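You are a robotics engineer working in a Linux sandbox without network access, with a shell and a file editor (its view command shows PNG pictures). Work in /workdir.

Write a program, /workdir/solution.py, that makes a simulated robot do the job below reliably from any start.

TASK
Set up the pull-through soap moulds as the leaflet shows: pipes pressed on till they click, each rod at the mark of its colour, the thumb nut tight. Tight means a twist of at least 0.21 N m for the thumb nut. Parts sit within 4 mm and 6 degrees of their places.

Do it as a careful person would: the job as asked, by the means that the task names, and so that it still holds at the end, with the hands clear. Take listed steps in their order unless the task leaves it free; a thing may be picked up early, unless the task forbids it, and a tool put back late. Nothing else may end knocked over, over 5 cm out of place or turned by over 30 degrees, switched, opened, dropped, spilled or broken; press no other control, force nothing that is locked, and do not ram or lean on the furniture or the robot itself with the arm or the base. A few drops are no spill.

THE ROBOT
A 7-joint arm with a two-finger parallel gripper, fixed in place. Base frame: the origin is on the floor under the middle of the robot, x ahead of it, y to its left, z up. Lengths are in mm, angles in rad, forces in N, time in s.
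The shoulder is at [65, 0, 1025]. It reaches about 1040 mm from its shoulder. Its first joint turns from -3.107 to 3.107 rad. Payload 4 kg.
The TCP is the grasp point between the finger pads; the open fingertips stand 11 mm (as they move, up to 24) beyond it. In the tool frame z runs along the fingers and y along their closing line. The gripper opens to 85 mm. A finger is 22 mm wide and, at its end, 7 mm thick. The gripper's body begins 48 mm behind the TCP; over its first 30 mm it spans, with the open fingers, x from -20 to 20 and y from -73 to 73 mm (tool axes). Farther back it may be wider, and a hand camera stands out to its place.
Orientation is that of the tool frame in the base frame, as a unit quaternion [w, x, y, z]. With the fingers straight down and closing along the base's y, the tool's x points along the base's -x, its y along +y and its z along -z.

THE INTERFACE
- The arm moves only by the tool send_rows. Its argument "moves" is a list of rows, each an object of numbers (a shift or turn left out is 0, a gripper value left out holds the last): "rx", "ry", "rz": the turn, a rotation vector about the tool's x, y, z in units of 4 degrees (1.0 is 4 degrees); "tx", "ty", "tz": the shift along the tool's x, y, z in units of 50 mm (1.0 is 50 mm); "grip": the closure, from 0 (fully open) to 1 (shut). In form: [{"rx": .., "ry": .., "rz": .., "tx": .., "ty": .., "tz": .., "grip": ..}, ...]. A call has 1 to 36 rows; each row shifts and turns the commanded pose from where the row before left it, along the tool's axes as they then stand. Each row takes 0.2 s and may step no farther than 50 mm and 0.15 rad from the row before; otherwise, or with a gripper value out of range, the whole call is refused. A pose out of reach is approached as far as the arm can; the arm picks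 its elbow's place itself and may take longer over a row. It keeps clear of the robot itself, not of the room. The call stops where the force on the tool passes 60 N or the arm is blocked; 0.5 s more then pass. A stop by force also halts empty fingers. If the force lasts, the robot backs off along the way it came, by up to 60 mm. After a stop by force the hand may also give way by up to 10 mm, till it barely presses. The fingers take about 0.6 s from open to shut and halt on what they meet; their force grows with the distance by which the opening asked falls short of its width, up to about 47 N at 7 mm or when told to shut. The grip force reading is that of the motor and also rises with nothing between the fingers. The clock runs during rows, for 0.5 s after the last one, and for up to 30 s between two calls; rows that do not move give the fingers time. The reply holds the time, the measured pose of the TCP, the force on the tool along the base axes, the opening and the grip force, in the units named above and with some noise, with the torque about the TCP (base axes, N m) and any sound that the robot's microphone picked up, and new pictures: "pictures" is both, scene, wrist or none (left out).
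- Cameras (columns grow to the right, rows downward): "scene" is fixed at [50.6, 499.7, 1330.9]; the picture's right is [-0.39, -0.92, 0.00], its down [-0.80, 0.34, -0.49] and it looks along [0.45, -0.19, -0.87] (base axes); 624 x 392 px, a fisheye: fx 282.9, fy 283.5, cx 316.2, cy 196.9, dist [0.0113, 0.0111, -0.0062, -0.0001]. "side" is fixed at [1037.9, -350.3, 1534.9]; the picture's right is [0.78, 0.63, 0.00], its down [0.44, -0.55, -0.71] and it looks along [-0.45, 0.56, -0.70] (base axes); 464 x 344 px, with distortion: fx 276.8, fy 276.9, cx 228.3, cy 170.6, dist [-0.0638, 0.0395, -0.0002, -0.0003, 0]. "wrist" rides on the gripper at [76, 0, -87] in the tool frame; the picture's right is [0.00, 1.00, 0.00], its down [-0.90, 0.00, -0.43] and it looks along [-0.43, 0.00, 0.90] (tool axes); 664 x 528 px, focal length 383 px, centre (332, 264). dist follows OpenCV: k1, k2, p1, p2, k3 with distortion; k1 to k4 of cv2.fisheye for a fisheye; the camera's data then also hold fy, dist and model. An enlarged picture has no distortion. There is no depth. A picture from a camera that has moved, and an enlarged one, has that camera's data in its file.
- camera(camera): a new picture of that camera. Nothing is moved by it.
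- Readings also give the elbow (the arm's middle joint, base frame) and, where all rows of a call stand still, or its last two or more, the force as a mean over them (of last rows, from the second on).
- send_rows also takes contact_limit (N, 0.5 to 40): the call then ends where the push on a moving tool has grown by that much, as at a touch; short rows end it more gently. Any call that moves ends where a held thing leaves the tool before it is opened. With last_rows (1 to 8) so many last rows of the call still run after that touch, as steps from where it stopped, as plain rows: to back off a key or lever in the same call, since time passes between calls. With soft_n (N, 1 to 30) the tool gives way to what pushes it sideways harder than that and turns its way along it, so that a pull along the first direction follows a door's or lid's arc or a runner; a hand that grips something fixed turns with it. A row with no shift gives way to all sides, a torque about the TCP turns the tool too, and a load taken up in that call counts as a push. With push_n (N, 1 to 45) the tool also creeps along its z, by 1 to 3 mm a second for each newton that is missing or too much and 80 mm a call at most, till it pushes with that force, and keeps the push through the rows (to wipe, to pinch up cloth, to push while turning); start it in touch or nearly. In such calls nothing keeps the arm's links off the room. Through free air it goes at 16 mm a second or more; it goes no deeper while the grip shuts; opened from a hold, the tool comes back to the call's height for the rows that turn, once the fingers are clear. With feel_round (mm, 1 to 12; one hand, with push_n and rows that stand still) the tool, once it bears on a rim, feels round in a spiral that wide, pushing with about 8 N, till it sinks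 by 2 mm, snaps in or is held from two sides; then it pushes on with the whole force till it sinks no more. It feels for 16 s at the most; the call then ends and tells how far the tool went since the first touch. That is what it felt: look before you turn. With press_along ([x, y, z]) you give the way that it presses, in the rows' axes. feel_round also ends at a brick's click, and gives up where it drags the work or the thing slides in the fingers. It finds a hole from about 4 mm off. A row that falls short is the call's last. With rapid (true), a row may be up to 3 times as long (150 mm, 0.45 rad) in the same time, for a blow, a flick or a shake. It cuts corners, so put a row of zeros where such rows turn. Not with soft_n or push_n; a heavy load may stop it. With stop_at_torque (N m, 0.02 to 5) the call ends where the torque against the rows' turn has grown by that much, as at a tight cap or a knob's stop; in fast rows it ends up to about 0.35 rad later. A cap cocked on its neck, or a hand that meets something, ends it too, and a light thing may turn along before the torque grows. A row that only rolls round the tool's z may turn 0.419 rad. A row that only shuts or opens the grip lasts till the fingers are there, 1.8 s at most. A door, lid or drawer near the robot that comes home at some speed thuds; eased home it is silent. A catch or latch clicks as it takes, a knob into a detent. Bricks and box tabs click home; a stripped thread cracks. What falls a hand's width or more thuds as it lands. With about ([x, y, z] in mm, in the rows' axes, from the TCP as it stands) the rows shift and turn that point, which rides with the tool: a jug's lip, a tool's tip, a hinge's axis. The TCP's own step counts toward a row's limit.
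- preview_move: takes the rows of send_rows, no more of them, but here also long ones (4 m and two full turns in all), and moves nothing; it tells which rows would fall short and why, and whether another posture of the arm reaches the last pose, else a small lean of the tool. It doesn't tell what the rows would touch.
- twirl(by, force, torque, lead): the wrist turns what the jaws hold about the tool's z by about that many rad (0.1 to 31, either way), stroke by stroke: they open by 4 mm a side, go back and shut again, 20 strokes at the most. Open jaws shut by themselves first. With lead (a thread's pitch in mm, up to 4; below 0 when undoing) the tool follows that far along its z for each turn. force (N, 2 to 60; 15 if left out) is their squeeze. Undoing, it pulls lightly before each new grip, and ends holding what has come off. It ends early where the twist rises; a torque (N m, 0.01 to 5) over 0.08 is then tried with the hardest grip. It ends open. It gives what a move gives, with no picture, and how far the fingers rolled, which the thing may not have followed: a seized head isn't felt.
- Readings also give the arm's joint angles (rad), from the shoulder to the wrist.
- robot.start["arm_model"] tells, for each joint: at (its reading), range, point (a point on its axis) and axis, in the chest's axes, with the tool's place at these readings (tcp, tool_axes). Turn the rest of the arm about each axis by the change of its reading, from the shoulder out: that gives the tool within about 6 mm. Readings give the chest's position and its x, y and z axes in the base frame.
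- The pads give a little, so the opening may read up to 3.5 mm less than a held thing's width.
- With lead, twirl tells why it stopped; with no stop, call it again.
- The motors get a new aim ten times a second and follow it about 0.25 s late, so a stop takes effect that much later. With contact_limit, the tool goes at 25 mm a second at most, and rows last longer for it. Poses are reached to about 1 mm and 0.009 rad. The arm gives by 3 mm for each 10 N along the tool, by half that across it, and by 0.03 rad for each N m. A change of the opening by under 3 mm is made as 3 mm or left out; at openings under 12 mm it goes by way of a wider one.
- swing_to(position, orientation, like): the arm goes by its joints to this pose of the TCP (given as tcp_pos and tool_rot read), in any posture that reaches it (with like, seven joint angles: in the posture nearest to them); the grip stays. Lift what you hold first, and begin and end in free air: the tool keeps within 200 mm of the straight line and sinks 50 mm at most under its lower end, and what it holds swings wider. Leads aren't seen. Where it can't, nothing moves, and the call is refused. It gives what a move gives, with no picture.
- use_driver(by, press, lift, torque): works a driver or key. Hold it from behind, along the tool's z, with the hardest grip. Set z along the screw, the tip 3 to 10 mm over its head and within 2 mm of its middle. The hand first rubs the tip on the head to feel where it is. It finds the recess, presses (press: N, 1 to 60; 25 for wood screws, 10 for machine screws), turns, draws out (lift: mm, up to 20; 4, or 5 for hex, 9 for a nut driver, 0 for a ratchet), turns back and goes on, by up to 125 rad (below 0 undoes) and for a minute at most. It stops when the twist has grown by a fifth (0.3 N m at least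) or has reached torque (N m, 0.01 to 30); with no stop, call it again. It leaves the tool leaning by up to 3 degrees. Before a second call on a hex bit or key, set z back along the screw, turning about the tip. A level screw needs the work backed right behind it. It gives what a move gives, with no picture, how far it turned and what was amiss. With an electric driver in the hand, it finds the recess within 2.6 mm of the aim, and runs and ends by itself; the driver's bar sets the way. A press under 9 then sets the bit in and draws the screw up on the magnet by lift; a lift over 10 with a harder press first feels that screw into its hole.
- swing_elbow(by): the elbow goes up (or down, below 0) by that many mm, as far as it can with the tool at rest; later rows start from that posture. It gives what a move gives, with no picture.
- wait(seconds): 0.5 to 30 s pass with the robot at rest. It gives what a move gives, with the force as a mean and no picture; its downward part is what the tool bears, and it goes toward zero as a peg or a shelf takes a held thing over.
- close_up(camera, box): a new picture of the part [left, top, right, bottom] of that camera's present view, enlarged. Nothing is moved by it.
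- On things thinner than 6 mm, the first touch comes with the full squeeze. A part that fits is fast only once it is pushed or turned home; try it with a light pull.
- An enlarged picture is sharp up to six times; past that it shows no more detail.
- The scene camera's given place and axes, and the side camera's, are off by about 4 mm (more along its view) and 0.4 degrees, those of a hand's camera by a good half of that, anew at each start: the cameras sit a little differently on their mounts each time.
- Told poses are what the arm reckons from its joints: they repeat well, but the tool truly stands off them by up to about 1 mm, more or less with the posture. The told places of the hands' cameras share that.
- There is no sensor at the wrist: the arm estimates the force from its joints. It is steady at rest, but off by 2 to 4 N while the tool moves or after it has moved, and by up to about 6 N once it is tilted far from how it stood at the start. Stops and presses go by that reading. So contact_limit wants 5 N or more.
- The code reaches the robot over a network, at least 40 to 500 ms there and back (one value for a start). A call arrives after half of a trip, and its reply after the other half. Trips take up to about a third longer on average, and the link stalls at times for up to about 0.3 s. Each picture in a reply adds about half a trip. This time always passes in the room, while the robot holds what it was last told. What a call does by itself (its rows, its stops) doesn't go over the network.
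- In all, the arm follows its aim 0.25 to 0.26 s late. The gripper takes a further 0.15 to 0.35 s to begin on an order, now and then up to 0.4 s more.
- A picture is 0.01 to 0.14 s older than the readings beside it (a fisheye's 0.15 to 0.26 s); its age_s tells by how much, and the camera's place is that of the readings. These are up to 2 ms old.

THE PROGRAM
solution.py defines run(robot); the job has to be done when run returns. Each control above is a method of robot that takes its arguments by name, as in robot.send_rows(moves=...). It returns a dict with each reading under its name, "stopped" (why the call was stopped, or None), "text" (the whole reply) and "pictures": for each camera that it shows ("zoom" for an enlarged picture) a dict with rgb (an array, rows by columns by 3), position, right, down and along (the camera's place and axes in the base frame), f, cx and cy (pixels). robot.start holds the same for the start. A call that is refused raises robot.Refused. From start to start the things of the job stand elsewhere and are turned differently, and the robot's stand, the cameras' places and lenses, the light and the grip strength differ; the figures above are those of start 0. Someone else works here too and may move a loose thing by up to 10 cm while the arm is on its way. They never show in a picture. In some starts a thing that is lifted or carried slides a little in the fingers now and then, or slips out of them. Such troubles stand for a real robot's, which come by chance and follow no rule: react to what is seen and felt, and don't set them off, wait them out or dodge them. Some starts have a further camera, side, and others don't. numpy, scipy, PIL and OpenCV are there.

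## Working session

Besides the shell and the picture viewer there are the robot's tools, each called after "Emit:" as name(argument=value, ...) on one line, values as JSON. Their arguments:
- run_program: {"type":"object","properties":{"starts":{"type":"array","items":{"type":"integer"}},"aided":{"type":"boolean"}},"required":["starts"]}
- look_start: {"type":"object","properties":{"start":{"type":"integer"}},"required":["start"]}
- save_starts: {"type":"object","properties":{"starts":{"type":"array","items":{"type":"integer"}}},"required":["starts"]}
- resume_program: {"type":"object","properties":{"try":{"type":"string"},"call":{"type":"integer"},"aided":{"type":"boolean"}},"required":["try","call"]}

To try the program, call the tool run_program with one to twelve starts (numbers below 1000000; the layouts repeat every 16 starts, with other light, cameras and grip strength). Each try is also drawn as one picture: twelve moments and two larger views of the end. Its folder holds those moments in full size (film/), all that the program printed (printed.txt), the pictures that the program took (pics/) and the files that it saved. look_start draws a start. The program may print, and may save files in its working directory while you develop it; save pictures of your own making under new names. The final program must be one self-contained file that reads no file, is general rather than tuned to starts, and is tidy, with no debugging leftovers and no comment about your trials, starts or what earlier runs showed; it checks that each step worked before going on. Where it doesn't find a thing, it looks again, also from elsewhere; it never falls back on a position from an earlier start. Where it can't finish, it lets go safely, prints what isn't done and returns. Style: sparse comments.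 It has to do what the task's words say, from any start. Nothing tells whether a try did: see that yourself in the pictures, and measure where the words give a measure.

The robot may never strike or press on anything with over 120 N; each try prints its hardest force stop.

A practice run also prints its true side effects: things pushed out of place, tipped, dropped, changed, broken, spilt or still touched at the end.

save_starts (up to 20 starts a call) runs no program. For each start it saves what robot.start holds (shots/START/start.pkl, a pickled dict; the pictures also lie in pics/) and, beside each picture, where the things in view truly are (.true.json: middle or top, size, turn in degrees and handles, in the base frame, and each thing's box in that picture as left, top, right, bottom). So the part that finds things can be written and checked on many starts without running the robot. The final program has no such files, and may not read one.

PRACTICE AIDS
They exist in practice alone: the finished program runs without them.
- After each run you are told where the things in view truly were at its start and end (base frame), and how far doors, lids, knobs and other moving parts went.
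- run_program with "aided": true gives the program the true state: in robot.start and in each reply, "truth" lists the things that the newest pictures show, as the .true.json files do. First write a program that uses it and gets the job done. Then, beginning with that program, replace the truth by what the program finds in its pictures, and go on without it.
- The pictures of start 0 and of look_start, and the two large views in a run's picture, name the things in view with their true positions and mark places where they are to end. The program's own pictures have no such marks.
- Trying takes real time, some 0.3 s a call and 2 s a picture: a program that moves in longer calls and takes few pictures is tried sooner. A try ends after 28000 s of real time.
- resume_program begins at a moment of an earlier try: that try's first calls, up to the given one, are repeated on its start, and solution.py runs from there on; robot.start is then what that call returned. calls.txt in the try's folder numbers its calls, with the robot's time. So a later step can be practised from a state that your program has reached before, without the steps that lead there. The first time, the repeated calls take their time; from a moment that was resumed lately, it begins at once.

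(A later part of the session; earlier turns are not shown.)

```bash
cd /workdir && cat src/f_job.py
```

```text
# ---------------------------------------------------------------- the job

SLOTS = [(kind, socket) for kind, (out, *_) in SEATS.items() for socket in range(3 if out else 1)]
THREAD = 8.0
TIGHTEN = 0.4


class Job:
    def __init__(self, robot):
        self.room = Room()
        self.arm = Arm(robot, self.room)
        self.eyes = Eyes(self.arm)
        self.planner = Planner(self.room)
        self.tight = False

    def undone(self):
        return [slot for slot in SLOTS if not any(t.fitted == slot for t in self.room.parts)]

    def seat(self, kind, socket):
        out, up, _ = SEATS[kind]
        return self.room.stand.frame @ spin("z", THIRDS[socket]) @ shift(out, 0, up)

    def loose(self):
        return [t for t in self.room.parts if not (t.fitted or t.lost or t is self.arm.held)]

    def uncovered(self):
        """The fitted parts that nothing has been put on yet."""
        fitted = [t for t in self.room.parts if t.fitted]
        return [t for t in fitted if not any(
            SLOTS.index(o.fitted) > SLOTS.index(t.fitted) and (o.fitted[1] == t.fitted[1] or not SEATS[o.kind][0])
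            for o in fitted)]

    def on_stand(self, thing):
        return norm((thing.cloud() - self.room.stand.middle)[:, :2], axis=1).min() < 100

    # Taking and setting down

    def approach(self, tool):
        """Goes to the pose, and looks on the way down whether anything has been moved."""
        self.arm.hover(tool)
        self.eyes.review([self.room.stand, *self.loose(), *self.uncovered()])
        self.arm.go(tool)

    def close_on(self, thing, tool, in_hand):
        arm = self.arm
        width = width_in(thing.kind, in_hand)
        thing.failures += 1
        arm.grip(FULL_OPEN if width > 30 else 60)
        self.approach(tool @ shift(z=-BACK_OFF))
        self.eyes.confirm(thing)
        stance = self.planner.stance(thing, frames_of(thing.kind, thing.frame), in_hand, near=tool)
        if not stance or norm((stance[1] - tool)[:3, :3]) > 0.45:
            raise Trouble(f"the {thing.name} lies otherwise than it seemed")
        tool = stance[1]
        arm.grip(width + PLAY)
        arm.go(tool @ shift(z=-BACK_OFF + 20))
        if not arm.line(tool, 5, contact_limit=7):
            if norm((arm.tool - tool)[:3, 3]) > 4:
                self.back_off()
                raise Trouble(f"the fingers met something at the {thing.name}")
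            arm.line(arm.tool @ shift(z=-1))
        arm.grip(0)
        if not max(width - 4, 1) < arm.opening < width + 2.5:
            self.let_go(width)
            raise Trouble(f"the fingers missed the {thing.name}")
        arm.held, arm.in_hand, thing.steady = thing, in_hand, False

    def pick(self, thing, tool, in_hand):
        arm = self.arm
        self.close_on(thing, tool, in_hand)
        low = arm.aim
        if not arm.line(shift(z=30) @ low, 5, contact_limit=20) and arm.tool[2, 3] < low[2, 3] + 15:
            arm.line(low, 5)
            self.let_go()
            raise Trouble(f"the {thing.name} is held fast")
        self.check_hold()
        thing.failures = 0

    def check_hold(self):
        arm, thing = self.arm, self.arm.held
        if not self.eyes.in_fingers():
            self.put_away()
            raise Trouble(f"the {thing.name} could not be made out in the hand")

    def line_up(self, goal, height):
        """Brings the held thing to that height over the goal; the arm's own error is mended in part."""
        arm, thing = self.arm, self.arm.held
        want = shift(z=height) @ nearest_like(thing.kind, goal, thing.frame)
        tool = want @ inv(arm.in_hand)
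        if norm((want - thing.frame)[:3, :3]) > 0.07 and not self.planner.stance(
                thing, [shift(z=-height) @ want], arm.in_hand, height, near=tool):
            raise Trouble(f"the {thing.name} sits askew in the hand")
        arm.line(blend(tool, want @ inv(thing.frame) @ arm.aim, 0.4), 3)

    def height_over(self, goal):
        return (self.arm.tool @ self.arm.in_hand)[2, 3] - goal[2, 3]

    def lower(self, goal, to, step):
        """Lowers the held thing till it is that high over the goal or touches; gives its height."""
        self.arm.line(shift(z=to - self.height_over(goal)) @ self.arm.aim, step, contact_limit=6)
        return self.height_over(goal)

    def back_off(self):
        self.arm.line(self.arm.aim @ shift(z=-BACK_OFF), 12)

    def let_go(self, width=None):
        arm = self.arm
        arm.held = None
        arm.grip((width or arm.opening + 0.5) + PLAY)
        self.back_off()

    def set_down(self):
        """Stands the held thing on free wood, or lays it there if the hold doesn't allow that."""
        arm, thing, room = self.arm, self.arm.held, self.room
        rest = self.planner.at_rest(thing, arm.in_hand, False) or self.planner.at_rest(thing, arm.in_hand, True)
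        if not rest:
            return self.put_away()
        goal, tool = rest
        self.approach(shift(z=30) @ tool)
        for height in (15, 6):
            self.check_hold()
            self.line_up(goal, height)
        if self.lower(goal, -4, 1.0) > 4:
            room.bare = room.bare[norm((room.bare - thing.middle)[:, :2], axis=1) > 30]
            arm.line(shift(z=30) @ arm.aim, 6)
            raise Trouble(f"the place for the {thing.name} is not free")
        self.let_go()
        settled = thing.at(nearest_like(thing.kind, goal, thing.frame))
        thing.frame = shift(*(thing.middle - settled.middle)[:2]) @ settled.frame
        self.eyes.confirm(thing)

    def put_away(self):
        """Lowers the held thing by touch alone onto free wood, however it sits in the hand, and lets go."""
        arm, thing, room = self.arm, self.arm.held, self.room
        for place in room.free_places(45, thing):
            turn = spin("z", bearing(place) - bearing(thing.middle))
            tool = pose((turn @ arm.aim)[:3, :3], place + turn[:3, :3] @ (arm.aim[:3, 3] - thing.middle))
            tool = shift(z=50 - room.headroom(tool, arm.opening, arm.load)) @ tool
            with contextlib.suppress(NoWay):
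                arm.hover(tool)
                arm.go(tool)
                break
        arm.line(shift(z=3 - room.headroom(arm.aim, arm.opening)) @ arm.aim, 5, contact_limit=6)
        thing.lost = True
        self.let_go()

    # Fitting

    def insert(self, slot, tool):
        arm, thing = self.arm, self.arm.held
        entry = SEATS[thing.kind][2]
        self.approach(shift(z=entry + 25) @ tool)
        self.eyes.confirm(self.room.stand)
        seat = self.seat(*slot)
        for height in (entry + 10, entry + 3):
            self.check_hold()
            self.line_up(seat, height)
        arm.heard = ""
        if thing.kind == "pipe" and not thing.clicked:
            self.sink(seat, entry, 6)
            self.press(seat)
        else:
            self.sink(seat, entry, THREAD + 2 if thing.kind == "nut" else 2.5)
        self.finish(slot)

    def finish(self, slot):
        thing = self.arm.held
        if thing.kind == "nut":
            self.screw(self.seat(*slot))
        self.let_go(WIDTHS[thing.kind])
        self.check_seat(thing, slot)

    def sink(self, seat, entry, enough):
        """Lowers the held thing into its seat, feeling round wherever it is held up."""
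        arm = self.arm
        if self.lower(seat, entry - 9, 1.0) < entry - 7 and entry > 8:
            self.lower(seat, -4, 4.0)
        for _ in range(3):
            if self.height_over(seat) < enough:
                return
            arm.push(9, 0.4, feel_round=3)
            if self.height_over(seat) > enough:
                self.lower(seat, -4, 3.0)
        if self.height_over(seat) > enough + 1.5:
            arm.line(shift(z=entry + 20 - self.height_over(seat)) @ arm.aim, 8)
            raise Trouble(f"the {arm.held.name} would not go in")

    def press(self, seat):
        """Presses the pipe on, harder and harder till it clicks."""
        arm, pipe, start = self.arm, self.arm.held, self.arm.aim
        for force in (20, 28, 35, 41, 45, 45, None):
            if force:
                arm.push(force)
            else:
                arm.line(shift(z=-16) @ arm.aim, 1.5)
            arm.line(shift(z=arm.tool[2, 3] - start[2, 3]) @ start, 3)
            pipe.clicked = "snap" in arm.heard or "click" in arm.heard
            if pipe.clicked:
                return

    def screw(self, seat):
        """Runs the nut down and tightens it, till the twist is there twice over."""
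        arm = self.arm
        height = min(self.height_over(seat), THREAD)
        home = pose(arm.aim[:3, :3], seat[:3, 3] + UP * inv(arm.in_hand)[2, 3])
        arm.held, self.tight = None, False
        for _ in range(8):
            stopped = arm.twirl(12, TIGHTEN)
            height -= arm.reply.get("fingers rolled", 0) * PITCH / (2 * np.pi)
            if stopped and height > THREAD - 3:
                arm.twirl(-5, TIGHTEN)
                height = min(height + 1, THREAD)
            elif stopped and arm.twirl(2, TIGHTEN):
                self.tight = True
                return
            if arm.opening < WIDTHS["nut"] + 5:
                arm.grip(WIDTHS["nut"] + PLAY)
            arm.line(shift(z=max(height - 1, 0)) @ home, 3, contact_limit=8)

    def check_seat(self, thing, slot):
        """One close picture will do if it agrees; else views from all round decide."""
        eyes, seat = self.eyes, self.seat(*slot)
        placed = nearest_like(thing.kind, seat, thing.frame)
        for thorough in (False, True):
            views = eyes.look_round(apply(seat, UP * 30), 380) if thorough else [eyes.look()]
            seen = views and eyes.recognise(thing, placed, views, FLAT)
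            if seen:
                off, sight = seen.middle - thing.at(placed).middle, unit(seen.middle - views[0].camera[:3, 3])
                doubt = 0 if thorough else sight * np.clip(off @ sight, -2.5, 2.5)
                if norm(off - doubt) < (3.5 if thorough else 2.5) and tilt(seen.frame) < 5:
                    thing.frame = placed
                    return self.accept(thing, slot)
        thing.frame, thing.lost = (seen.frame, False) if seen else (thing.frame, True)
        raise Trouble(f"the {thing.name} is not seated")

    def accept(self, thing, slot):
        if thing.kind == "pipe" and not thing.clicked:
            raise Trouble("the pipe has not clicked")
        if thing.kind == "nut" and not self.tight:
            raise Trouble("the nut is not tight")
        thing.fitted = slot

    # Deciding what to do next

    def seek_lost(self, wanted):
        """Finds again what has been moved or dropped; a part may well have fallen into a seat."""
        room = self.room
        for thing in (room.stand, *room.parts):
            needed = thing is room.stand or thing in wanted and all(t.lost for t in wanted)
            if thing.lost and (needed or not thing.sought):
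                seats = [self.seat(*slot) for slot in SLOTS if slot[0] == thing.kind]
                self.eyes.seek(thing, seats if self.on_stand(thing) else [], needed)
                if thing.lost and needed:
                    raise GivenUp(f"the {thing.name} is nowhere in sight")
                if thing.fitted and (thing.lost or not self.sits_in(thing, thing.fitted)):
                    thing.fitted = ()
                return True

    def doubt(self, slot):
        """Has the missing parts, and those that the slot rests on, looked for again."""
        for thing in self.uncovered():
            thing.lost |= thing.fitted[1] == slot[1] or not SEATS[slot[0]][0]
        for thing in self.room.parts:
            thing.sought = thing.steady = False

    def sits_in(self, thing, slot, higher=0.0):
        off = thing.middle - thing.at(self.seat(*slot)).middle
        return norm(off - UP * np.clip(off[2], 0, higher)) < 3.5 and tilt(thing.frame) < 5

    def take_one_of(self, things, seat):
        for thing in things:
            grasp = self.planner.grasp(thing, seat)
            if grasp:
                return self.pick(thing, *grasp)
        for thing in things:
            blocker = self.planner.blocker(thing, seat, self.loose())
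            if blocker:
                return self.pick(blocker, *self.planner.grasp(blocker, None))
        things[0].lost = True
        raise Trouble(f"there is no room to take the {things[0].name}")

    def advance(self, slot):
        """Takes the next step towards having that part in place."""
        arm, (kind, socket) = self.arm, slot
        colour = self.eyes.marks[socket] if kind == "rod" else ""
        wanted = [t for t in self.room.parts if (t.kind, t.colour) == (kind, colour) and not t.fitted]
        if self.seek_lost(wanted):
            return
        seat = self.seat(*slot)
        strays = [t for t in self.loose() if self.on_stand(t) and t not in wanted and t.failures < 6]
        if arm.held:
            stance = arm.held in wanted and not strays and self.planner.at_seat(arm.held, seat, arm.in_hand)
            return self.insert(slot, stance[1]) if stance else self.set_down()
        if strays:
            return self.take_one_of(strays, None)
        wanted = [t for t in wanted if not t.lost]
        for thing in wanted:
            if self.sits_in(thing, slot) and (kind in ("bung", "rod", "yoke") or thing.clicked):
                return self.accept(thing, slot)
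            grasp = kind == "nut" and self.sits_in(thing, slot, THREAD) and self.planner.grasp(thing, seat)
            if grasp:
                self.close_on(thing, *grasp)
                return self.finish(slot)
        wanted.sort(key=lambda t: (not self.on_stand(t), t.failures // 3, abs(t.frame[2, 2]) < 0.9))
        self.take_one_of(wanted, seat)

    def begin(self):
        self.rise(1130 - self.arm.aim[2, 3])
        self.eyes.survey()

    def do(self):
        self.begin()
        steps = dict.fromkeys(SLOTS, 0)
        while self.undone():
            slot = self.undone()[0]
            steps[slot] += 1
            if steps[slot] > 40:
                raise GivenUp(f"the {slot[0]} could not be fitted")
            if steps[slot] % 12 == 0:
                self.doubt(slot)
            try:
                self.advance(slot)
            except Slipped as trouble:
                print(trouble)
                self.rise(60)
                self.arm.grip(FULL_OPEN)
            except (Trouble, self.arm.robot.Refused) as trouble:
                print(trouble)

    def rise(self, by):
        self.arm.line(within_reach(shift(z=by) @ self.arm.aim), 15)

    def withdraw(self):
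        with contextlib.suppress(Trouble, self.arm.robot.Refused):
            if self.arm.held:
                self.put_away()
        self.arm.held = None
        self.rise(80)
        self.arm.grip(FULL_OPEN)


def run(robot):
    job = Job(robot)
    try:
        job.do()
        print("Done: pipes clicked on, rods at their marks, yoke on, thumb nut tight.")
    except (GivenUp, Trouble, robot.Refused) as reason:
        print(f"Stopped: {reason}. Not done:", ", ".join(kind for kind, _ in job.undone()))
    finally:
        job.withdraw()
```

```bash
cd /workdir && cat src/d_eyes.py src/e_plan.py
```

```text
# ---------------------------------------------------------------- looking

DOUBTFUL, SURE, CERTAIN = 0.3, 0.47, 0.58
SWEEPS = ((500, 26, 20), (560, 40, 30), (380, 15, 10))


def marks_match(frame, marks, views):
    return sum(hue_share(views, apply(frame @ spin("z", a), MARK_POINTS), (c,)) for a, c in zip(THIRDS, marks))


class Eyes:
    """Takes pictures with the hand camera and keeps the room up to date."""

    def __init__(self, arm):
        self.arm, self.room, self.lens = arm, arm.room, Lens()
        picture = arm.robot.camera(camera="wrist")["pictures"]["wrist"]
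        self.mount = inv(arm.tool) @ camera_of(picture)
        self.focal, self.size = picture["f"], np.array(picture["rgb"].shape[1::-1])
        self.marks = None

    def look(self, points=None):
        """A picture, enlarged round the points if there are any."""
        arm, size = self.arm, self.size
        if points is None:
            picture = arm.robot.camera(camera="wrist")["pictures"]["wrist"]
        else:
            local = apply(inv(arm.tool @ self.mount @ self.lens.error), points)
            pixels = local[:, :2] / np.maximum(local[:, 2:], 1) * self.focal + size / 2
            low, high = np.clip(pixels.min(0) - 25, 0, size), np.clip(pixels.max(0) + 25, 0, size)
            half = size * max(((high - low) / size).max(), 0.3) / 2
            middle = np.clip((low + high) / 2, half, size - half)
            frame = np.r_[middle - half, middle + half].round().astype(int).tolist()
            picture = arm.robot.close_up(camera="wrist", box=frame)["pictures"]["zoom"]
        view = View(picture, arm.tool, arm.opening, self.lens)
        for thing in (self.room.leaflet, arm.held):
            if thing and not thing.lost:
                view.cover(thing.cloud())
        return view

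    def face(self, point, away, lean, roll=0):
        """Aims the camera at the point, past what the hand holds, as nearly as the arm can; tells whether it could."""
        arm = self.arm
        sight = self.mount @ spin("y", 0.42 if arm.held else 0)
        options = itertools.product((0, -30, 30, -60, 60), (0, 12, -12, 24), (0, -35, 35), (0, 15, -15, 30))
        for turn, more, rolled, nearer in sorted(options, key=lambda o: norm(np.divide(o, (30, 12, 35, 13)))):
            tool = hand_pose(point, bearing(point) + np.radians(turn), lean + more, roll + rolled)
            tool = shift(*(point - apply(tool @ sight, UP * away * (1 - nearer / 100)))) @ tool
            if posture(tool) is not None and arm.passable([tool], self.room.obstacles([arm.held]), 25):
                try:
                    arm.hover(tool)
                    arm.go(tool)
                    return True
                except NoWay:
                    continue
        return False

    def look_round(self, point, away):
        """Slanting views of the point from three sides."""
        return [self.look() for lean, roll in ((0, 0), (30, 80), (30, -80)) if self.face(point, away, lean, roll)]

    def sweep(self, radius, lean, first):
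        """Pictures along an arc, to both sides as far as the bench goes."""
        foot = np.r_[SHOULDER[:2], self.room.level]
        views = []
        for start, step in ((first, 20), (first - 20, -20)):
            for azimuth in range(start, 111 if step > 0 else -91, step):
                if not self.face(foot + radius * heading(np.radians(azimuth)), 490, lean):
                    continue
                views.append(self.look())
                ahead = np.outer(np.arange(250, 900, 20), heading(np.radians(azimuth + step))).reshape(-1, 3)
                if azimuth * step > 0 and hue_share(views, foot + ahead, ("wood",)) < 0.05:
                    break
        return views

    def place(self, thing, frame, views):
        """Notes where a thing is; what is fitted to the stand goes with the stand."""
        if thing is self.room.stand and self.marks:
            turns = [frame @ spin("z", a) for a in THIRDS]
            frame = max(turns, key=lambda f: marks_match(f, self.marks, views)) if thing.lost else frame
            frame = shift(z=self.room.level - frame[2, 3]) @ frame
            for part in self.room.parts:
                if part.fitted:
                    part.frame = frame @ inv(thing.frame) @ part.frame
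        thing.frame, thing.lost = frame, False

    def find(self, like, views, spots, hints=()):
        """Searches the views for the lost things of that sort; those in doubt get a closer look."""
        room = self.room
        lost = [t for t in (room.stand, room.leaflet, *room.parts) if t.lost and t.name == like.name]
        if not room.stand.lost:
            spots = np.vstack([spots, spots[norm((spots - room.stand.middle)[:, :2], axis=1) < 95] + 20 * UP])
        for _ in range(2):
            seen = len(views)
            for match in search(like.kind, like.colour, views, spots, room.things, len(lost), hints) if lost else ():
                if DOUBTFUL < match.score < CERTAIN and like.kind in WIDTHS:
                    closer = self.look_round(match.middle, 360)
                    views += closer
                    fit(match, closer or views, room.things)
                    match.score *= hue_match(match, closer or views, room.things)
                if match.score > SURE:
                    self.place(lost.pop(0), match.frame, views)
            if len(views) == seen:
                break

    def survey(self):
        room = self.room
        views = []
        for sweep in SWEEPS:
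            views += self.sweep(*sweep)
            room.spots = bench_spots(views, room.level)
            self.find(room.leaflet, views, room.spots[::3])
            if not room.leaflet.lost:
                for view in views:
                    view.cover(room.leaflet.cloud())
            self.find(room.stand, views, room.spots)
            if room.stand.lost:
                continue
            if not self.marks:
                self.map_bench(views)
                room.unknown = room.unknown if room.leaflet.lost else 170.0
                self.calibrate(views)
            self.map_bench(views)
            for part in {t.name: t for t in room.parts}.values():
                self.find(part, views, room.spots)
            if not any(t.lost for t in (room.leaflet, *room.parts)):
                break
        if room.stand.lost:
            raise GivenUp("the stand is not in sight")
        room.unknown = 0.0

    def map_bench(self, views):
        """Bare wood, flat things, and a wall at either end of the bench."""
        room = self.room
        room.spots[:, 2] = room.level
        spots = room.spots[(room.spots[:, :2] % 8 == 0).all(1)]
        room.bare = spots[hue_share(views, spots[:, None], ("wood",)) > 0.5]
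        room.flats = np.array([box(x - 7, x + 7, y - 7, y + 7, z - 20, z + height)
                               for height, hue in ((BOARD, "blue"), (22, "purple"))
                               for x, y, z in spots[hue_share(views, spots[:, None], (hue,)) > 0.6]]).reshape(-1, 8)
        ends = cv2.boxPoints(cv2.minAreaRect(spots[:, :2].astype(np.float32)))
        sides = sorted(zip(ends, np.roll(ends, 1, 0)), key=lambda side: norm(side[0] - side[1]))[:2]
        room.walls = np.array([(*p, room.level + z) for a, b in sides
                               for p in np.linspace(a, b, 26) for z in range(10, 520, 30)])

    def calibrate(self, views):
        """Fits the camera's true place on the hand to the stand seen from all round, and reads its marks."""
        stand = self.room.stand
        views = views[:]
        for lean, roll in ((0, -110), (25, -90), (25, 0), (40, 0), (25, 90), (0, 110)):
            if self.face(stand.middle + UP * 20, 370, lean, roll):
                views.append(self.look(stand.cloud()))
        results = []
        for depth in (0, -5, 5):
            self.lens.error = shift(z=depth)
            trial = stand.at(shift(z=-depth) @ stand.frame)
            support, _ = refine(trial, views, slack=FLAT, reaches=(6, 5, 4, 3, 2, 1.5, 1, 1), lens=self.lens)
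            results.append((support, trial.frame, self.lens.error))
        _, stand.frame, self.lens.error = max(results, key=lambda r: r[0])
        self.room.level = stand.frame[2, 3]
        self.marks = max(itertools.permutations(COLOURS), key=lambda marks: marks_match(stand.frame, marks, views))

    def recognise(self, thing, frame, views, slack):
        """The thing as the views show it near that frame, if they do; within the slack if that will do."""
        others = self.room.others(thing)
        trial = thing.at(levelled(frame) if tilt(frame) < 4 else frame)
        count = fit(trial, views, others, slack)
        if thing.kind != "stand":
            free = thing.at(frame)
            free_count = fit(free, views, others)
            if trial.score < 0.9 * free.score:
                trial, count = free, free_count
        if count > 25 and trial.score > SURE and hue_match(trial, views, others) > 0.4:
            return trial

    def confirm(self, thing):
        """Measures afresh where the thing is; one that is not there counts as lost."""
        views = [self.look()]
        seen = self.recognise(thing, thing.frame, views, SLIDING)
        if not seen:
            thing.lost = True
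            raise Trouble(f"the {thing.name} is not where it was")
        self.place(thing, seen.frame, views)

    def has_left(self, thing, view):
        """Whether the view plainly shows the thing's place without it."""
        others, eye = self.room.others(thing), view.camera[:3, 3]
        in_view = len(view.visible(thing, others)[0]) / len(outline(thing.kind, thing.frame, eye)[0])
        if in_view < (0.3 if thing.kind == "stand" else 0.6) or norm(thing.middle - eye) > 520:
            return False
        trial = thing.at(thing.frame)
        refine(trial, [view], others, FLAT)
        return trial.score * (0.5 + hue_match(trial, [view], others)) < 0.5

    def review(self, things):
        """Marks those of the things as lost that the camera sees to have been moved."""
        view = self.look()
        moved = [t for t in things if not t.steady and self.has_left(t, view)]
        for thing in moved[:1] if self.room.stand in moved else moved:
            thing.lost = True
        if moved:
            raise Trouble(f"the {moved[0].name} is not where it was")

    def seek(self, thing, hints, thorough):
        """Looks for a lost thing, first about its last place and then all over the bench."""
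        room, before = self.room, thing.middle
        last = np.r_[before[:2], room.level]
        room.unknown = max(LENGTHS[t.kind] for t in (room.stand, *room.parts) if t.lost) + 20
        try:
            views = self.look_round(last + UP * (90 if hints else 30), 440) if thing.frame[2, 3] else []
            if views:
                self.find(thing, views, room.spots[norm(room.spots - last, axis=1) < 250], [thing.frame, *hints])
            for sweep in SWEEPS if thorough else SWEEPS[:1]:
                if thing.lost:
                    views += self.sweep(*sweep)
                    self.find(thing, views, room.spots)
        finally:
            room.unknown = 0.0
        thing.sought = thing.lost
        thing.steady = norm(thing.middle - before) < 5

    def in_fingers(self):
        """Measures how the held thing sits in the hand; tells whether it could be made out."""
        arm, thing = self.arm, self.arm.held
        view = self.look(thing.cloud())
        pads = shift(z=fingertip(arm.opening) - 8)
        slack, others = (6, 0.5, 6, 1, 10, 1), self.room.others(thing)

        def tried(in_hand, thorough):
            trial = thing.at(arm.tool @ in_hand)
            if thorough:
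                fit(trial, [view], others, slack, arm.tool @ pads)
            else:
                refine(trial, [view], others, slack, arm.tool @ pads, (4, 2))
            return trial

        best = tried(arm.in_hand, True)
        for xs, zs, angles, enough in (([0], [0], (-12, -6, 6, 12), 0.8),
                                       ((-5, 0, 5), (-4, 3, 10), range(-30, 31, 6), 0.6)):
            if best.score < enough:
                slid = [tried(pads @ shift(x, 0, z) @ spin("y", np.radians(a)) @ inv(pads) @ arm.in_hand, False)
                        for x in xs for z in zs for a in angles]
                slid = sorted(slid, key=lambda t: -t.score)[:len(xs) + 1]
                rival = max((tried(inv(arm.tool) @ t.frame, True) for t in slid), key=lambda t: t.score)
                best = rival if rival.score > 1.03 * best.score else best
        thing.score = best.score
        if best.score > SURE:
            arm.in_hand, thing.frame = inv(arm.tool) @ best.frame, best.frame
        return best.score > SURE


# ---------------------------------------------------------------- choosing grips

PLAY = 13.0
BACK_OFF = 80.0
COMFORTABLE = 3.0

# Holds, the best first: pitch of the fingers against the axis, height on the axis, depth of the tips past that.
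HOLDS = {
    "bung": [(p, 14.5, 4) for p in (0, 12, 24)] + [(p, 10, d) for p in (45, 60, 90, 135, 120) for d in (6, 0)]
            + [(p, 10, 2) for p in (180, 160)],
    "pipe": [(p, 104, 12) for p in (0, 8, 16)] + [(p, 94, 12) for p in (45, 35, 55, 70, 90, 110, 125)]
            + [(p, z, d) for d in (12, 7, 4) for p in (90, 75, 105) for z in (60, 88, 108)],
    "rod": [(p, 128, 14) for p in (0, 10, 20, 30)] + [(p, 118, d) for p in (52, 45, 62) for d in (10, 5)]
           + [(p, z, d) for p in (52, 62, 97, 75, 115, 130) for z, d in ((72, 4), (50, 6), (35, 4))],
    "yoke": [(p, 6, 4) for p in (0, 8, 20, 35)],
    "nut": [(p, 14, d) for p in (0, 15, 30, 45, 90, 135) for d in (6, 3, 0)] + [(p, 12, 3) for p in (180, 160)],
}
RAISING_HOLDS = {"bung": (45, 10, 6), "pipe": (45, 94, 12), "rod": (52, 72, 4), "yoke": (35, 6, 4), "nut": (45, 14, 3)}
FITTING_PITCH = {"bung": 7, "pipe": 10, "rod": 35, "yoke": 10, "nut": 7}
RAISING_PITCH = 66

# Where a part ends on the stand: off the middle, up, and how far above that it first meets something.
SEATS = {"bung": (SOCKET_RING, SOCKET_FLOOR, 6), "pipe": (SOCKET_RING, 36, 12), "rod": (SOCKET_RING, 48, 108),
         "yoke": (0, 156, 41), "nut": (0, 168, 15)}


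def hold(kind, pitch, height, depth):
    """The part's poses in the hand, with the camera on either side; on a stem it has to face the disc."""
    width = width_at(kind, height)
    hand = (shift(22 * (kind == "yoke"), 0, height) @ spin("y", np.radians(pitch)) @ spin("x", np.pi)
            @ shift(z=depth - fingertip(width)))
    return [inv(hand @ spin("z", a)) for a in ((0,) if width == STEM and pitch < RAISING_PITCH else (np.pi, 0))]


def width_at(kind, height):
    return STEM if kind == "rod" and height < 100 else WIDTHS[kind]


def width_in(kind, in_hand):
    return width_at(kind, apply(inv(in_hand), UP * 18)[2])


def pitch_of(in_hand):
    return 180 - tilt(in_hand)


def likenesses(kind, frame):
    """Frames in which the part looks the same."""
    if kind == "yoke":
        return [frame @ spin("z", a) for a in THIRDS]
    return [squared(frame) @ spin("z", a) for a in np.radians(np.arange(0, 360, 10))]


def nearest_like(kind, goal, frame):
    if kind == "yoke":
        return min(likenesses(kind, goal), key=lambda f: norm(f[:3, :3] - frame[:3, :3]))
    return goal @ pose(levelled(inv(goal) @ frame)[:3, :3])


def strain(q):
    return ((q / JOINT_ROOM) ** 6).sum() + 0.1 * q[6] ** 2 + 0.3 * q[2] ** 2 + 0.2 * q[4] ** 2 + np.exp(-4 * q[3])


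class Planner:
    def __init__(self, room):
        self.room = room

    def stance(self, thing, frames, in_hand, rise=30.0, near=None):
        """The best pose of the tool, and its cost, with the thing in the hand and in one of the frames."""
        room, width = self.room, width_in(thing.kind, in_hand)
        cloud = room.obstacles(but=[thing])
        options = []
        for frame in frames:
            tool = frame @ inv(in_hand)
            q = posture(tool) if tool[2, 2] < -0.4 and abs(tool[2, 1]) < 0.7 else None
            if q is not None:
                cost = strain(q) + 6 * abs(tool[2, 1]) * (abs(frame[2, 2]) < 0.9)
                options.append((cost + (0 if near is None else 8 * norm((tool - near)[:3, :3])), tool))
        best = None
        for cost, tool in sorted(options, key=lambda o: o[0]):
            if best and best[0] < cost:
                break
            path = [shift(z=z) @ tool for z in np.linspace(10, rise, 4)]
            path += [tool @ shift(z=-z) for z in (30, 55, BACK_OFF)]
            if any(posture(path[k]) is None for k in (3, -1)):
                continue
            if min(room.tip_room(tool, w, thing) for w in (width, width + PLAY)) < (1.2 if near is None else -1):
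                continue
            gap = min(room.clearance(t, width + PLAY, cloud) for t in path)
            if gap > (3.5 if near is None else 1.5) and room.clearance(tool, width + PLAY, cloud) > (1.5 if near is None else 0):
                best = min(best or (np.inf,), (cost + 3 * max(1 - gap / 14, 0), tool), key=lambda o: o[0])
        return best

    def at_seat(self, thing, seat, in_hand):
        if seat is not None and pitch_of(in_hand) < FITTING_PITCH[thing.kind] + 3:
            return self.stance(thing, likenesses(thing.kind, seat), in_hand, SEATS[thing.kind][2] + 25)

    def rests(self, thing, lying):
        """Frames for setting the thing down on free wood, upright or with its top towards the robot."""
        kind = thing.kind
        size = LENGTHS[kind] / 2 if lying else norm(SKINS[kind][:, :2], axis=1).max()
        for place in self.room.free_places(size + 14, thing):
            for turn in np.radians([180, 135, 225, 90, 270] if lying else [0]):
                lean = np.radians(lying * (97 if kind == "rod" else 90))
                frame = spin("z", bearing(place) + turn) @ spin("y", lean) @ shift(z=-LENGTHS[kind] / 2)
                yield shift(*place - UP * apply(frame, SKINS[kind])[:, 2].min()) @ frame

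    def at_rest(self, thing, in_hand, lying):
        """The frame to set the thing down in, so that it is easy to take again, and the tool's pose for it."""
        if not lying and pitch_of(in_hand) > RAISING_PITCH:
            return None
        kind = thing.kind
        next_holds = hold(kind, *(RAISING_HOLDS[kind] if lying else HOLDS[kind][0]))
        options = []
        for frame in self.rests(thing, lying):
            frames = frames_of(kind, frame)
            onward = [s[0] for s in (self.stance(thing, frames, h) for h in next_holds) if s]
            stance = onward and self.stance(thing, likenesses(kind, frame), in_hand)
            if stance:
                options.append((max(stance[0], min(onward)), frame, stance[1]))
                if options[-1][0] < COMFORTABLE:
                    break
        return min(options, key=lambda o: o[0])[1:] if options else None

    def grasps(self, thing, seat):
        """Holds that let the thing be fitted; else stood up; else laid down handier; else just moved."""
        frames = frames_of(thing.kind, thing.frame)

        @functools.cache
        def takes(how):
            stances = [(self.stance(thing, frames, in_hand), in_hand) for in_hand in hold(thing.kind, *how)]
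            return sorted(((*stance, in_hand) for stance, in_hand in stances if stance), key=lambda s: s[0])

        for limit, ends_well in ((FITTING_PITCH[thing.kind], lambda h: self.at_seat(thing, seat, h)),
                                 (RAISING_PITCH, lambda h: self.at_rest(thing, h, False)),
                                 (150, lambda h: self.at_rest(thing, h, True)),
                                 (np.inf, lambda h: True)):
            for easy, how in itertools.product((True, False), HOLDS[thing.kind]):
                for cost, tool, in_hand in takes(how) if how[0] < limit else ():
                    if (cost < COMFORTABLE) == easy and ends_well(in_hand):
                        yield tool, in_hand

    def grasp(self, thing, seat):
        """The best grasp, or a later one once that has failed repeatedly."""
        grasps = list(itertools.islice(self.grasps(thing, seat), thing.failures // 2 + 1))
        return grasps[thing.failures // 2 % len(grasps)] if grasps else None

    def blocker(self, thing, seat, loose):
        """A neighbour that leaves no room to take the thing, and can be taken itself."""
        for other in sorted(loose, key=lambda t: norm(t.middle - thing.middle))[:4]:
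            if other is not thing and self.grasp(other, None):
                other.lost = True
                freed = self.grasp(thing, seat)
                other.lost = False
                if freed:
                    return other


def frames_of(kind, frame):
    """A pipe may be taken either way up."""
    ends = [frame, frame @ shift(z=LENGTHS[kind]) @ spin("x", np.pi)] if kind == "pipe" else [frame]
    return [f for end in ends for f in likenesses(kind, end)]
```

```bash
cd /workdir && cat src/c_vision.py; cat lg.sh
```

```text
# ---------------------------------------------------------------- how the parts look

def ring(radius, z, x=0.0, span=np.pi, least=10):
    """Points along an edge, each with the edge's direction."""
    count = int(np.clip(span * radius / 2, least, 60))
    angles = np.linspace(-span, span, 2 * count + 1)[1::2]
    return np.c_[radius * heading(angles) + (x, 0, z), heading(angles + np.pi / 2)]


def stroke(a, b, step=5.0):
    points = np.linspace(a, b, max(int(norm(np.subtract(b, a)) / step), 2) + 2)[1:-1]
    return np.c_[points, np.tile(unit(np.subtract(b, a)), (len(points), 1))]


def thrice(*edges):
    rows = np.vstack(edges)
    return np.vstack([apply(spin("z", a), rows.reshape(-1, 3)).reshape(rows.shape) for a in THIRDS])


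def yoke_arm(z):
    path = [(8, 12, z), (84.5, 12, z), (92, 4.5, z), (92, -4.5, z), (84.5, -12, z), (8, -12, z)]
    return np.vstack([stroke(a, b) for a, b in zip(path, path[1:])])


MARK_SPAN = np.radians(36)
MARK_POINTS = 98 * heading(np.linspace(-0.5, 0.5, 5)) + UP * STAND_TOP
SHEET = [(-210, 148.5, 262), (-210, 0, 5), (210, 0, 5), (210, 148.5, 262)]
EDGES = {kind: np.vstack(edges) for kind, edges in {
    "stand": [ring(106, STAND_TOP), ring(106, 0), ring(8, SHOULDER_Z), ring(3, STUD_TOP),
              thrice(ring(30.5, STAND_TOP, SOCKET_RING)[::2], ring(28.5, 22, SOCKET_RING)[::2],
                     ring(91, STAND_TOP, span=MARK_SPAN)[::2],
                     *(stroke(91 * heading(a) + UP * STAND_TOP, 105 * heading(a) + UP * STAND_TOP, 2.5)
                       for a in (-MARK_SPAN, MARK_SPAN)))],
    "bung": [ring(22, 30), ring(24.7, 27)[::2], ring(28, 18), ring(28, 1)],
    "pipe": [ring(r, z) for r in (24.7, 28) for z in (0, 120)] + [ring(28, 4), ring(28, 116)],
    "rod": [ring(24, 0), ring(24, 4), ring(6, 104), ring(3.5, 149)],
    "yoke": [ring(6, 12), thrice(yoke_arm(0), yoke_arm(12), ring(9, 12, SOCKET_RING))],
    "nut": [ring(15.6, 20, least=42), ring(15.6, 7, least=42), ring(4.4, 20, least=20), ring(4.4, 0), ring(9, 0)],
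    "leaflet": [stroke(SHEET[k - 1], SHEET[k], 10) for k in range(4)],
}.items()}
TUBES = {"stand": [(8, 40, SHOULDER_Z), (4, SHOULDER_Z, 181)], "bung": [(28, 1, 18)],
         "pipe": [(27.6, 4, 116)], "rod": [(2.5, 10, 104), (6, 104, 145)], "nut": [(16, 7, 20)]}

# Red over green, green over blue and brightness, as logs against the bench's wood; then the spreads.
HUES = [("wood", 0, 0, -0.1, 0.09, 0.12, 0.45), ("white", -0.2, -0.33, 0.3, 0.08, 0.1, 0.35),
        ("blue", -0.34, -0.43, -0.15, 0.08, 0.1, 0.35), ("dark", -0.21, -0.35, -0.85, 0.08, 0.1, 0.35),
        ("red", 0.75, -0.26, -0.5, 0.2, 0.12, 0.5), ("pink", 0.55, -0.64, -0.1, 0.18, 0.14, 0.5),
        ("green", -0.62, 0.45, -0.45, 0.2, 0.22, 0.5), ("brown", 0.14, -0.14, -0.85, 0.11, 0.12, 0.3),
        ("brown", 0.02, -0.25, -0.35, 0.06, 0.06, 0.25), ("purple", 0.03, -0.81, -0.2, 0.14, 0.16, 0.5)]
UNSEEN = len(HUES)


def paint(kind, colour):
    """Groups of points on a thing with the hues expected there; the first point is its anchor."""
    def axis(*zs):
        return np.outer(zs, UP)
    return {
        "stand": [(np.vstack([UP * STAND_TOP, ring(80, STAND_TOP)[::7, :3]]), ("white", "dark", "blue")),
                  *((apply(spin("z", a), MARK_POINTS), COLOURS) for a in THIRDS)],
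        "bung": [(np.vstack([axis(24), ring(17, 24)[::4, :3]]), ("white",))],
        "pipe": [(axis(60, 15, 30, 45, 75, 90, 105), ("blue", "white"))],
        "rod": [(axis(125, 112, 138), (colour,)), (np.vstack([ring(r, 2)[::4, :3] for r in (9, 20.5)]), (colour,))],
        "yoke": [(thrice([(10, 0, 12), (30, 0, 12), (42, 0, 12), (78, 0, 12)]), ("dark",))],
        "nut": [(np.vstack([axis(11), ring(11, 14)[::3, :3]]), ("red",))],
        "leaflet": [(np.array([(x, 3, 10) for x in (0, -200, 200)]), ("white",)),
                    (stroke((-200, -14, 0), (200, -14, 0), 50)[:, :3], ("wood",)),
                    (np.array([(x, 3 + y, 10 + 1.73 * y) for x in (-204, -100, 100, 204) for y in (0, 30)]), ("white",))],
    }[kind]


# The ways a thing comes to rest: tilt, height of its anchor over the bench, step and period of its turn.
RESTS = {
    "stand": [(0, STAND_TOP, 8, 120)],
    "bung": [(0, 28, 1, 1), (180, 10, 1, 1), (90, 30, 20, 360)],
    "pipe": [(0, 65, 1, 1), (90, 31, 9, 180)],
    "rod": [(0, 130, 1, 1), (97, 9, 4, 360), (86, 31, 4, 360)],
    "yoke": [(0, 30, 4, 120), (0, 16, 4, 120)],
    "nut": [(0, 16, 1, 1), (35, 14, 45, 360), (180, 12, 1, 1), (90, 18, 30, 360)],
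    "leaflet": [(0, 10, 2, 360)],
}
SPANS = {kind: norm(points - Thing(kind, np.eye(4)).middle, axis=1).max() for kind, points in SKINS.items()}


def opaque(kind):
    """The stand's top layer is left out, for its sockets' sake."""
    return SOLIDS[kind][:3] if kind == "stand" else SOLIDS[kind]


def through_bore(points, eye):
    """Which points of a pipe's far inner rim show through its near end."""
    near = np.clip(eye[2], 0, LENGTHS["pipe"])
    share = (near - points[:, 2:]) / (eye[2] - points[:, 2:] + 1e-9)
    crossing = points + share * (eye - points)
    return (norm(crossing[:, :2], axis=1) < 23.5) & (norm(points[:, :2], axis=1) < 25)


def outline(kind, frame, eye):
    """The points and directions of those edges that face the eye."""
    eye = apply(inv(frame), eye)
    edges = [EDGES[kind]]
    for radius, z0, z1 in TUBES.get(kind, []):
        if norm(eye[:2]) > radius + 25:
            for side in (-1, 1):
                foot = radius * heading(np.arctan2(eye[1], eye[0]) + side * np.arccos(radius / norm(eye[:2])))
                edges.append(stroke(foot + UP * z0, foot + UP * z1, 3.0))
    edges = np.vstack(edges)
    if kind != "leaflet":
        seen = ~shadowed(opaque(kind), edges[:, :3], eye)
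        edges = edges[seen | through_bore(edges[:, :3], eye) if kind == "pipe" else seen]
    return apply(frame, edges[:, :3]), edges[:, 3:] @ frame[:3, :3].T


# ---------------------------------------------------------------- pictures

class Lens:
    """What the pictures of the hand camera share: its error of place, and the wood's colour."""

    def __init__(self):
        self.error = np.eye(4)
        self.woods = []


def camera_of(picture):
    axes = np.c_[picture["right"], picture["down"], picture["along"]]
    return pose(Rotation.from_matrix(axes).as_matrix(), picture["position"])


class View:
    def __init__(self, picture, tool, opening, lens):
        self.told, self.tool, self.opening, self.lens = camera_of(picture), tool, opening, lens
        self.focal = picture["f"]
        self.centre = np.array([picture["cx"], picture["cy"]]) - 0.5
        self.rgb = cv2.GaussianBlur(picture["rgb"].astype(np.float32), (0, 0), 0.7 * (self.focal / 383) ** 0.4)
        self.size = np.array(self.rgb.shape[1::-1])
        dx, dy = (cv2.Sobel(self.rgb, -1, *order, scale=1 / 8) for order in ((1, 0), (0, 1)))
        xx, yy, xy = (dx * dx).sum(2), (dy * dy).sum(2), (dx * dy).sum(2)
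        self.grain = np.sqrt(np.median(xx + yy)) + 0.1
        field = np.dstack([xx - yy, 2 * xy]) / (xx + yy + (3 * self.grain) ** 2)[..., None]
        self.edges = cv2.GaussianBlur(field, (0, 0), 1.6 * self.focal / 383)
        self.labels = self.sort_hues()
        for solid in hand_solids(opening)[:8]:
            self.cover(apply(tool, corners(solid[None])))

    def sort_hues(self):
        log = np.log(cv2.GaussianBlur(self.rgb, (0, 0), 0.7) + 4)
        hue = np.dstack([log[..., 0] - log[..., 1], log[..., 1] - log[..., 2], log.mean(2)])
        woody = (abs(hue - (0.27, 0.5, 5.0)) < (0.17, 0.3, 1.0)).all(2)
        if woody.mean() > 0.1 or not self.lens.woods:
            self.lens.woods.append(np.median(hue[woody], 0) if woody.any() else np.array([0.25, 0.37, 4.8]))
        hue -= np.r_[np.median(self.lens.woods, 0)[:2], self.lens.woods[-1][2]].astype(np.float32)
        table = np.array([row[1:] for row in HUES], np.float32)
        return np.argmin([(((hue - row[:3]) / row[3:]) ** 2).sum(2) for row in table], 0).astype(np.uint8)

    @property
    def camera(self):
        return self.told @ self.lens.error

    def project(self, points):
        """Pixels, and the points in the camera's frame."""
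        local = apply(inv(self.camera), points)
        return local[..., :2] / np.maximum(local[..., 2:], 1) * self.focal + self.centre, local

    def cover(self, points):
        pixels, local = self.project(points)
        if (local[:, 2] > 15).sum() > 2:
            cv2.fillConvexPoly(self.labels, cv2.convexHull(pixels[local[:, 2] > 15].astype(np.int32)), UNSEEN)

    def cells(self, points):
        """Row, column and hue under each point."""
        pixels = np.rint(self.project(points)[0]).astype(int)
        inside = np.clip(pixels, 0, self.size - 1)
        row, column = inside[..., 1], inside[..., 0]
        return row, column, np.where((pixels == inside).all(-1), self.labels[row, column], UNSEEN)

    def normals(self, points, directions):
        along = unit(self.project(points + directions)[0] - self.project(points)[0])
        return along[:, ::-1] * (1, -1)

    def unhidden(self, points, thing, others):
        """Which points of the thing lie in the picture with nothing before them."""
        pixels, local = self.project(points)
        keep = ((pixels > 3) & (pixels < self.size - 4)).all(1) & (local[:, 2] > 15)
        way = np.linspace(self.camera[:3, 3], thing.middle, 12)
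        screens = [(opaque(t.kind), t.frame) for t in others if t is not thing
                   and norm(way - t.middle, axis=1).min() < SPANS[t.kind] + SPANS[thing.kind] + 10]
        for solids, frame in [(hand_solids(self.opening)[:9], self.tool), *screens]:
            into = inv(frame)
            keep[keep] = ~shadowed(solids, apply(into, points[keep]), apply(into, self.camera[:3, 3]))
        return keep

    def visible(self, thing, others):
        """The thing's edges that show; a rod's show through its pipe."""
        if thing.kind == "rod":
            others = [t for t in others if t.kind != "pipe" or norm((t.middle - thing.middle)[:2]) > 20]
        points, directions = outline(thing.kind, thing.frame, self.camera[:3, 3])
        keep = self.unhidden(points, thing, others)
        return points[keep], directions[keep]

    def measure(self, points, directions, reach):
        """Per point: how far the nearest clear edge is off (mm), its strength, and the edge's normal."""
        pixels, local = self.project(points)
        normals, scale = self.normals(points, directions), self.focal / local[:, 2:]
        width = np.maximum(reach * scale, 1.5)
        steps = np.arange(-int(2 * width.max()) - 4, int(2 * width.max()) + 5) / 2
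        grid = (pixels[:, None] + steps[:, None] * normals[:, None]).astype(np.float32)
        slide = normals[:, None, ::-1].astype(np.float32) * np.float32((1, -1))
        profile = sum(cv2.remap(self.rgb, grid + k * slide, None, cv2.INTER_CUBIC,
                                borderMode=cv2.BORDER_REPLICATE) for k in (-1.2, 0, 1.2)) / 3
        slope = norm(profile[:, 2:] - profile[:, :-2], axis=2) / self.grain
        before, here, after = slope[:, :-2], slope[:, 1:-1], slope[:, 2:]
        steps = steps[2:-2]
        merit = np.sqrt(here) * np.exp(-(steps / width) ** 2)
        merit *= (here >= before) & (here > after) & (abs(steps) <= width)
        pick = np.arange(len(points)), merit.argmax(1)
        bend = np.minimum(before[pick] - 2 * here[pick] + after[pick], -1e-6)
        offset = steps[pick[1]] + np.clip((before[pick] - after[pick]) / bend / 4, -0.25, 0.25)
        strength = (merit[pick] > 0) * here[pick] ** 2 / (here[pick] ** 2 + 6)
        across = np.c_[normals, -(normals * local[:, :2]).sum(1) / local[:, 2]]
        return offset / scale[:, 0], strength, across, local


# ---------------------------------------------------------------- fitting and finding

FREE = (30, 30, 6, 8, 8, 30)
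FLAT = (30, 30, 3, 0.02, 0.02, 30)
SLIDING = (30, 30, 0.02, 0.02, 0.02, 30)


def refine(thing, views, others=(), slack=FREE, about=None, reaches=(5, 4, 3, 2, 1.5, 1, 1), lens=None):
    """Fits the thing's edges to the pictures and scores the fit.

    slack: how far it may shift (mm) and turn (degrees) in the frame `about`.
    With a lens, the camera's error of place is fitted too.
    """
    about = shift(*thing.middle) if about is None else about
    spread = np.r_[slack, [3, 3, 4, 0.3, 0.3, 0.3] if lens else []]
    spread = spread * np.resize([1, 1, 1, *np.radians([1, 1, 1])], len(spread))
    moved = np.zeros(len(spread))
    for reach in reaches:
        matrix, pull = np.diag(spread ** -2.0), -moved / spread ** 2
        support = count = 0
        for view in views:
            points, directions = view.visible(thing, others)
            if len(points) < 6:
                continue
            offset, strength, across, local = view.measure(points, directions, reach)
            normal = across @ (about[:3, :3].T @ view.camera[:3, :3]).T
            rows = np.c_[normal, np.cross(apply(inv(about), points), normal), -across, -np.cross(local, across)]
            rows = rows[:, :len(spread)]
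            noise = np.hypot(0.3, 0.5 * local[:, 2] / view.focal)
            weight = strength / (1 + (offset / np.maximum(noise, reach / 3)) ** 2) / noise ** 2 / 4
            matrix += rows.T * weight @ rows
            pull += rows.T * weight @ offset
            support += (strength / (1 + (offset / noise / 1.5) ** 4)).sum()
            count += len(points)
        step = np.linalg.solve(matrix, pull)
        moved += step
        thing.frame = about @ pose(turn_of(step[3:6]), step[:3]) @ inv(about) @ thing.frame
        if lens:
            lens.error = lens.error @ pose(turn_of(step[9:]), step[6:9])
    thing.score = support / (count + 10)
    return support, count


def fit(thing, views, others=(), slack=FREE, about=None):
    """Refines from several beginnings, since a rim's two edges are easily mixed up."""
    others = [t for t in others if t is not thing]
    support, count = refine(thing, views, others, slack, about)
    ways = [] if slack is SLIDING else [thing.frame[:3, 2], unit(views[-1].camera[:3, 3] - thing.middle)]
    if about is None and thing.score < 0.62:
        ways += [(1.5, 0, 0), (0, 1.5, 0)]
    for way in np.array(ways):
        for trial in [thing.at(shift(*(jog * way)) @ thing.frame) for jog in (-4, 4)]:
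            result = refine(trial, views, others, slack, about, (2, 1.5, 1, 1) if norm(way) < 1.1 else (4, 3, 2, 1, 1))
            if result[0] > 1.03 * support:
                (support, count), thing.frame, thing.score = result, trial.frame, trial.score
    return count


def hue_share(views, points, hues):
    """The share of the sightings of the points (last axis but one) that show these hues."""
    wanted = np.array([row[0] in hues for row in HUES] + [False])
    hits = seen = 0
    for view in views:
        labels = view.cells(points)[2]
        hits, seen = hits + wanted[labels].sum(-1), seen + (labels != UNSEEN).sum(-1)
    return hits / (seen + 0.01)


def hue_match(thing, views, others):
    """How well the colours agree, as far as they show; a pipe seen end on shows none."""
    views = [v for v in views
             if thing.kind != "pipe" or abs(unit(thing.middle - v.camera[:3, 3]) @ thing.frame[:3, 2]) < 0.88]
    shares = []
    for points, hues in paint(thing.kind, thing.colour):
        points = apply(thing.frame, points)
        labels = [label for v in views for label in v.cells(points[v.unhidden(points, thing, others)])[2]
                  if label != UNSEEN]
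        if labels:
            shares.append(np.mean([HUES[label][0] in hues for label in labels]))
    return np.mean(shares) if shares else 0.85


def edge_match(kind, frame, shifts, views):
    total = count = 0
    for view in views:
        if (view.cells(frame[:3, 3] + shifts[0] + UP * np.array([[0], [60]]))[2] == UNSEEN).all():
            continue
        points, directions = (a[::3] for a in outline(kind, frame, view.camera[:3, 3] - shifts[0]))
        x, y = view.normals(points + shifts[0], directions).T
        row, column, labels = view.cells(points + shifts[:, None])
        fits = (view.edges[row, column] * np.c_[x * x - y * y, 2 * x * y]).sum(-1)
        total, count = total + (fits * (labels != UNSEEN)).sum(1), count + (labels != UNSEEN).sum(1)
    return total / (count + 15) + np.zeros(len(shifts))


def resting_guesses(kind, colour, views, spots, count):
    """Rough frames of such a thing at rest over some of the spots, for each way of resting the best few."""
    groups = paint(kind, colour)
    (anchor, *_), hues = groups[0]
    for lean, height, step, period in RESTS[kind]:
        places = spots + UP * height
        places = places[hue_share(views, places[:, None], hues) > 0.4]
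        guesses = []
        for turn in np.radians(np.arange(0, period, step)):
            frame = spin("z", turn) @ spin("x", np.radians(lean)) @ shift(*-anchor)
            left, match = places, np.ones(len(places))
            for points, hues_there in groups:
                match = match * hue_share(views, apply(frame, points) + left[:, None], hues_there) ** (1 / len(groups))
                good = match > (0.4 if kind == "pipe" else 0.6)
                left, match = left[good], match[good]
            tiles = np.floor(left / (64, 64, 16)) @ (1, 1e3, 1e6)
            for tile in np.unique(tiles):
                here = left[tiles == tile]
                scores = edge_match(kind, frame, here, views) * match[tiles == tile]
                guesses.append((scores.max(), shift(*here[scores.argmax()]) @ frame))
        yield from (frame for _, frame in sorted(guesses, key=lambda g: -g[0])[:count])


def search(kind, colour, views, spots, others, wanted=1, hints=()):
    """The best matches for such a thing, at rest over the spots or near the hinted frames."""
    slack = FLAT if kind in ("stand", "leaflet") else FREE
    guesses = [(frame, [t for t in others if t.kind == kind]) for frame in hints]
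    guesses += [(frame, others) for frame in resting_guesses(kind, colour, views, spots, 4 * wanted + 2)]
    matches = []
    for frame, rivals in guesses:
        thing = Thing(kind, frame, colour)
        count = refine(thing, views, others, slack)[1]
        if thing.score > 0.3:
            count = fit(thing, views, others, slack)
        thing.score *= hue_match(thing, views, others)
        matches.append((thing.score ** 4 * count, thing, rivals))
    chosen = []
    for _, thing, rivals in sorted(matches, key=lambda m: -m[0]):
        if len(chosen) < wanted and not any(overlap(thing, t) for t in [*rivals, *chosen]):
            chosen.append(thing)
    return chosen


def overlap(a, b):
    core = a.middle + 0.7 * (a.cloud() - a.middle)
    return distance(opaque(b.kind), apply(inv(b.frame), core)) < -1.5


def bench_spots(views, level):
    """A grid over the outline of the wood that the pictures show."""
    grid = np.mgrid[-400:1150:4, -1100:1100:4].transpose(1, 2, 0)
    spots = np.dstack([grid, np.full(grid.shape[:2], level)])
    wood = hue_share(views, spots[:, :, None], ("wood",)) > 0.3
    wood = cv2.morphologyEx(wood.astype(np.uint8), cv2.MORPH_OPEN, np.ones((7, 7)))
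    if not wood.any():
        raise Trouble("the bench is not in sight")
    cv2.fillConvexPoly(wood, cv2.convexHull(cv2.findNonZero(wood)), 1)
    return spots[wood > 0]
#!/bin/bash
# lg.sh run[_startN] from to [pattern to leave out]
f=$(ls -d runs/$1* | head -1)/log.txt
awk -v a=$2 -v b=$3 '$1>=a && $1<=b' $f | grep -v -E "${4:-XXXX}" | cut -c1-200
```

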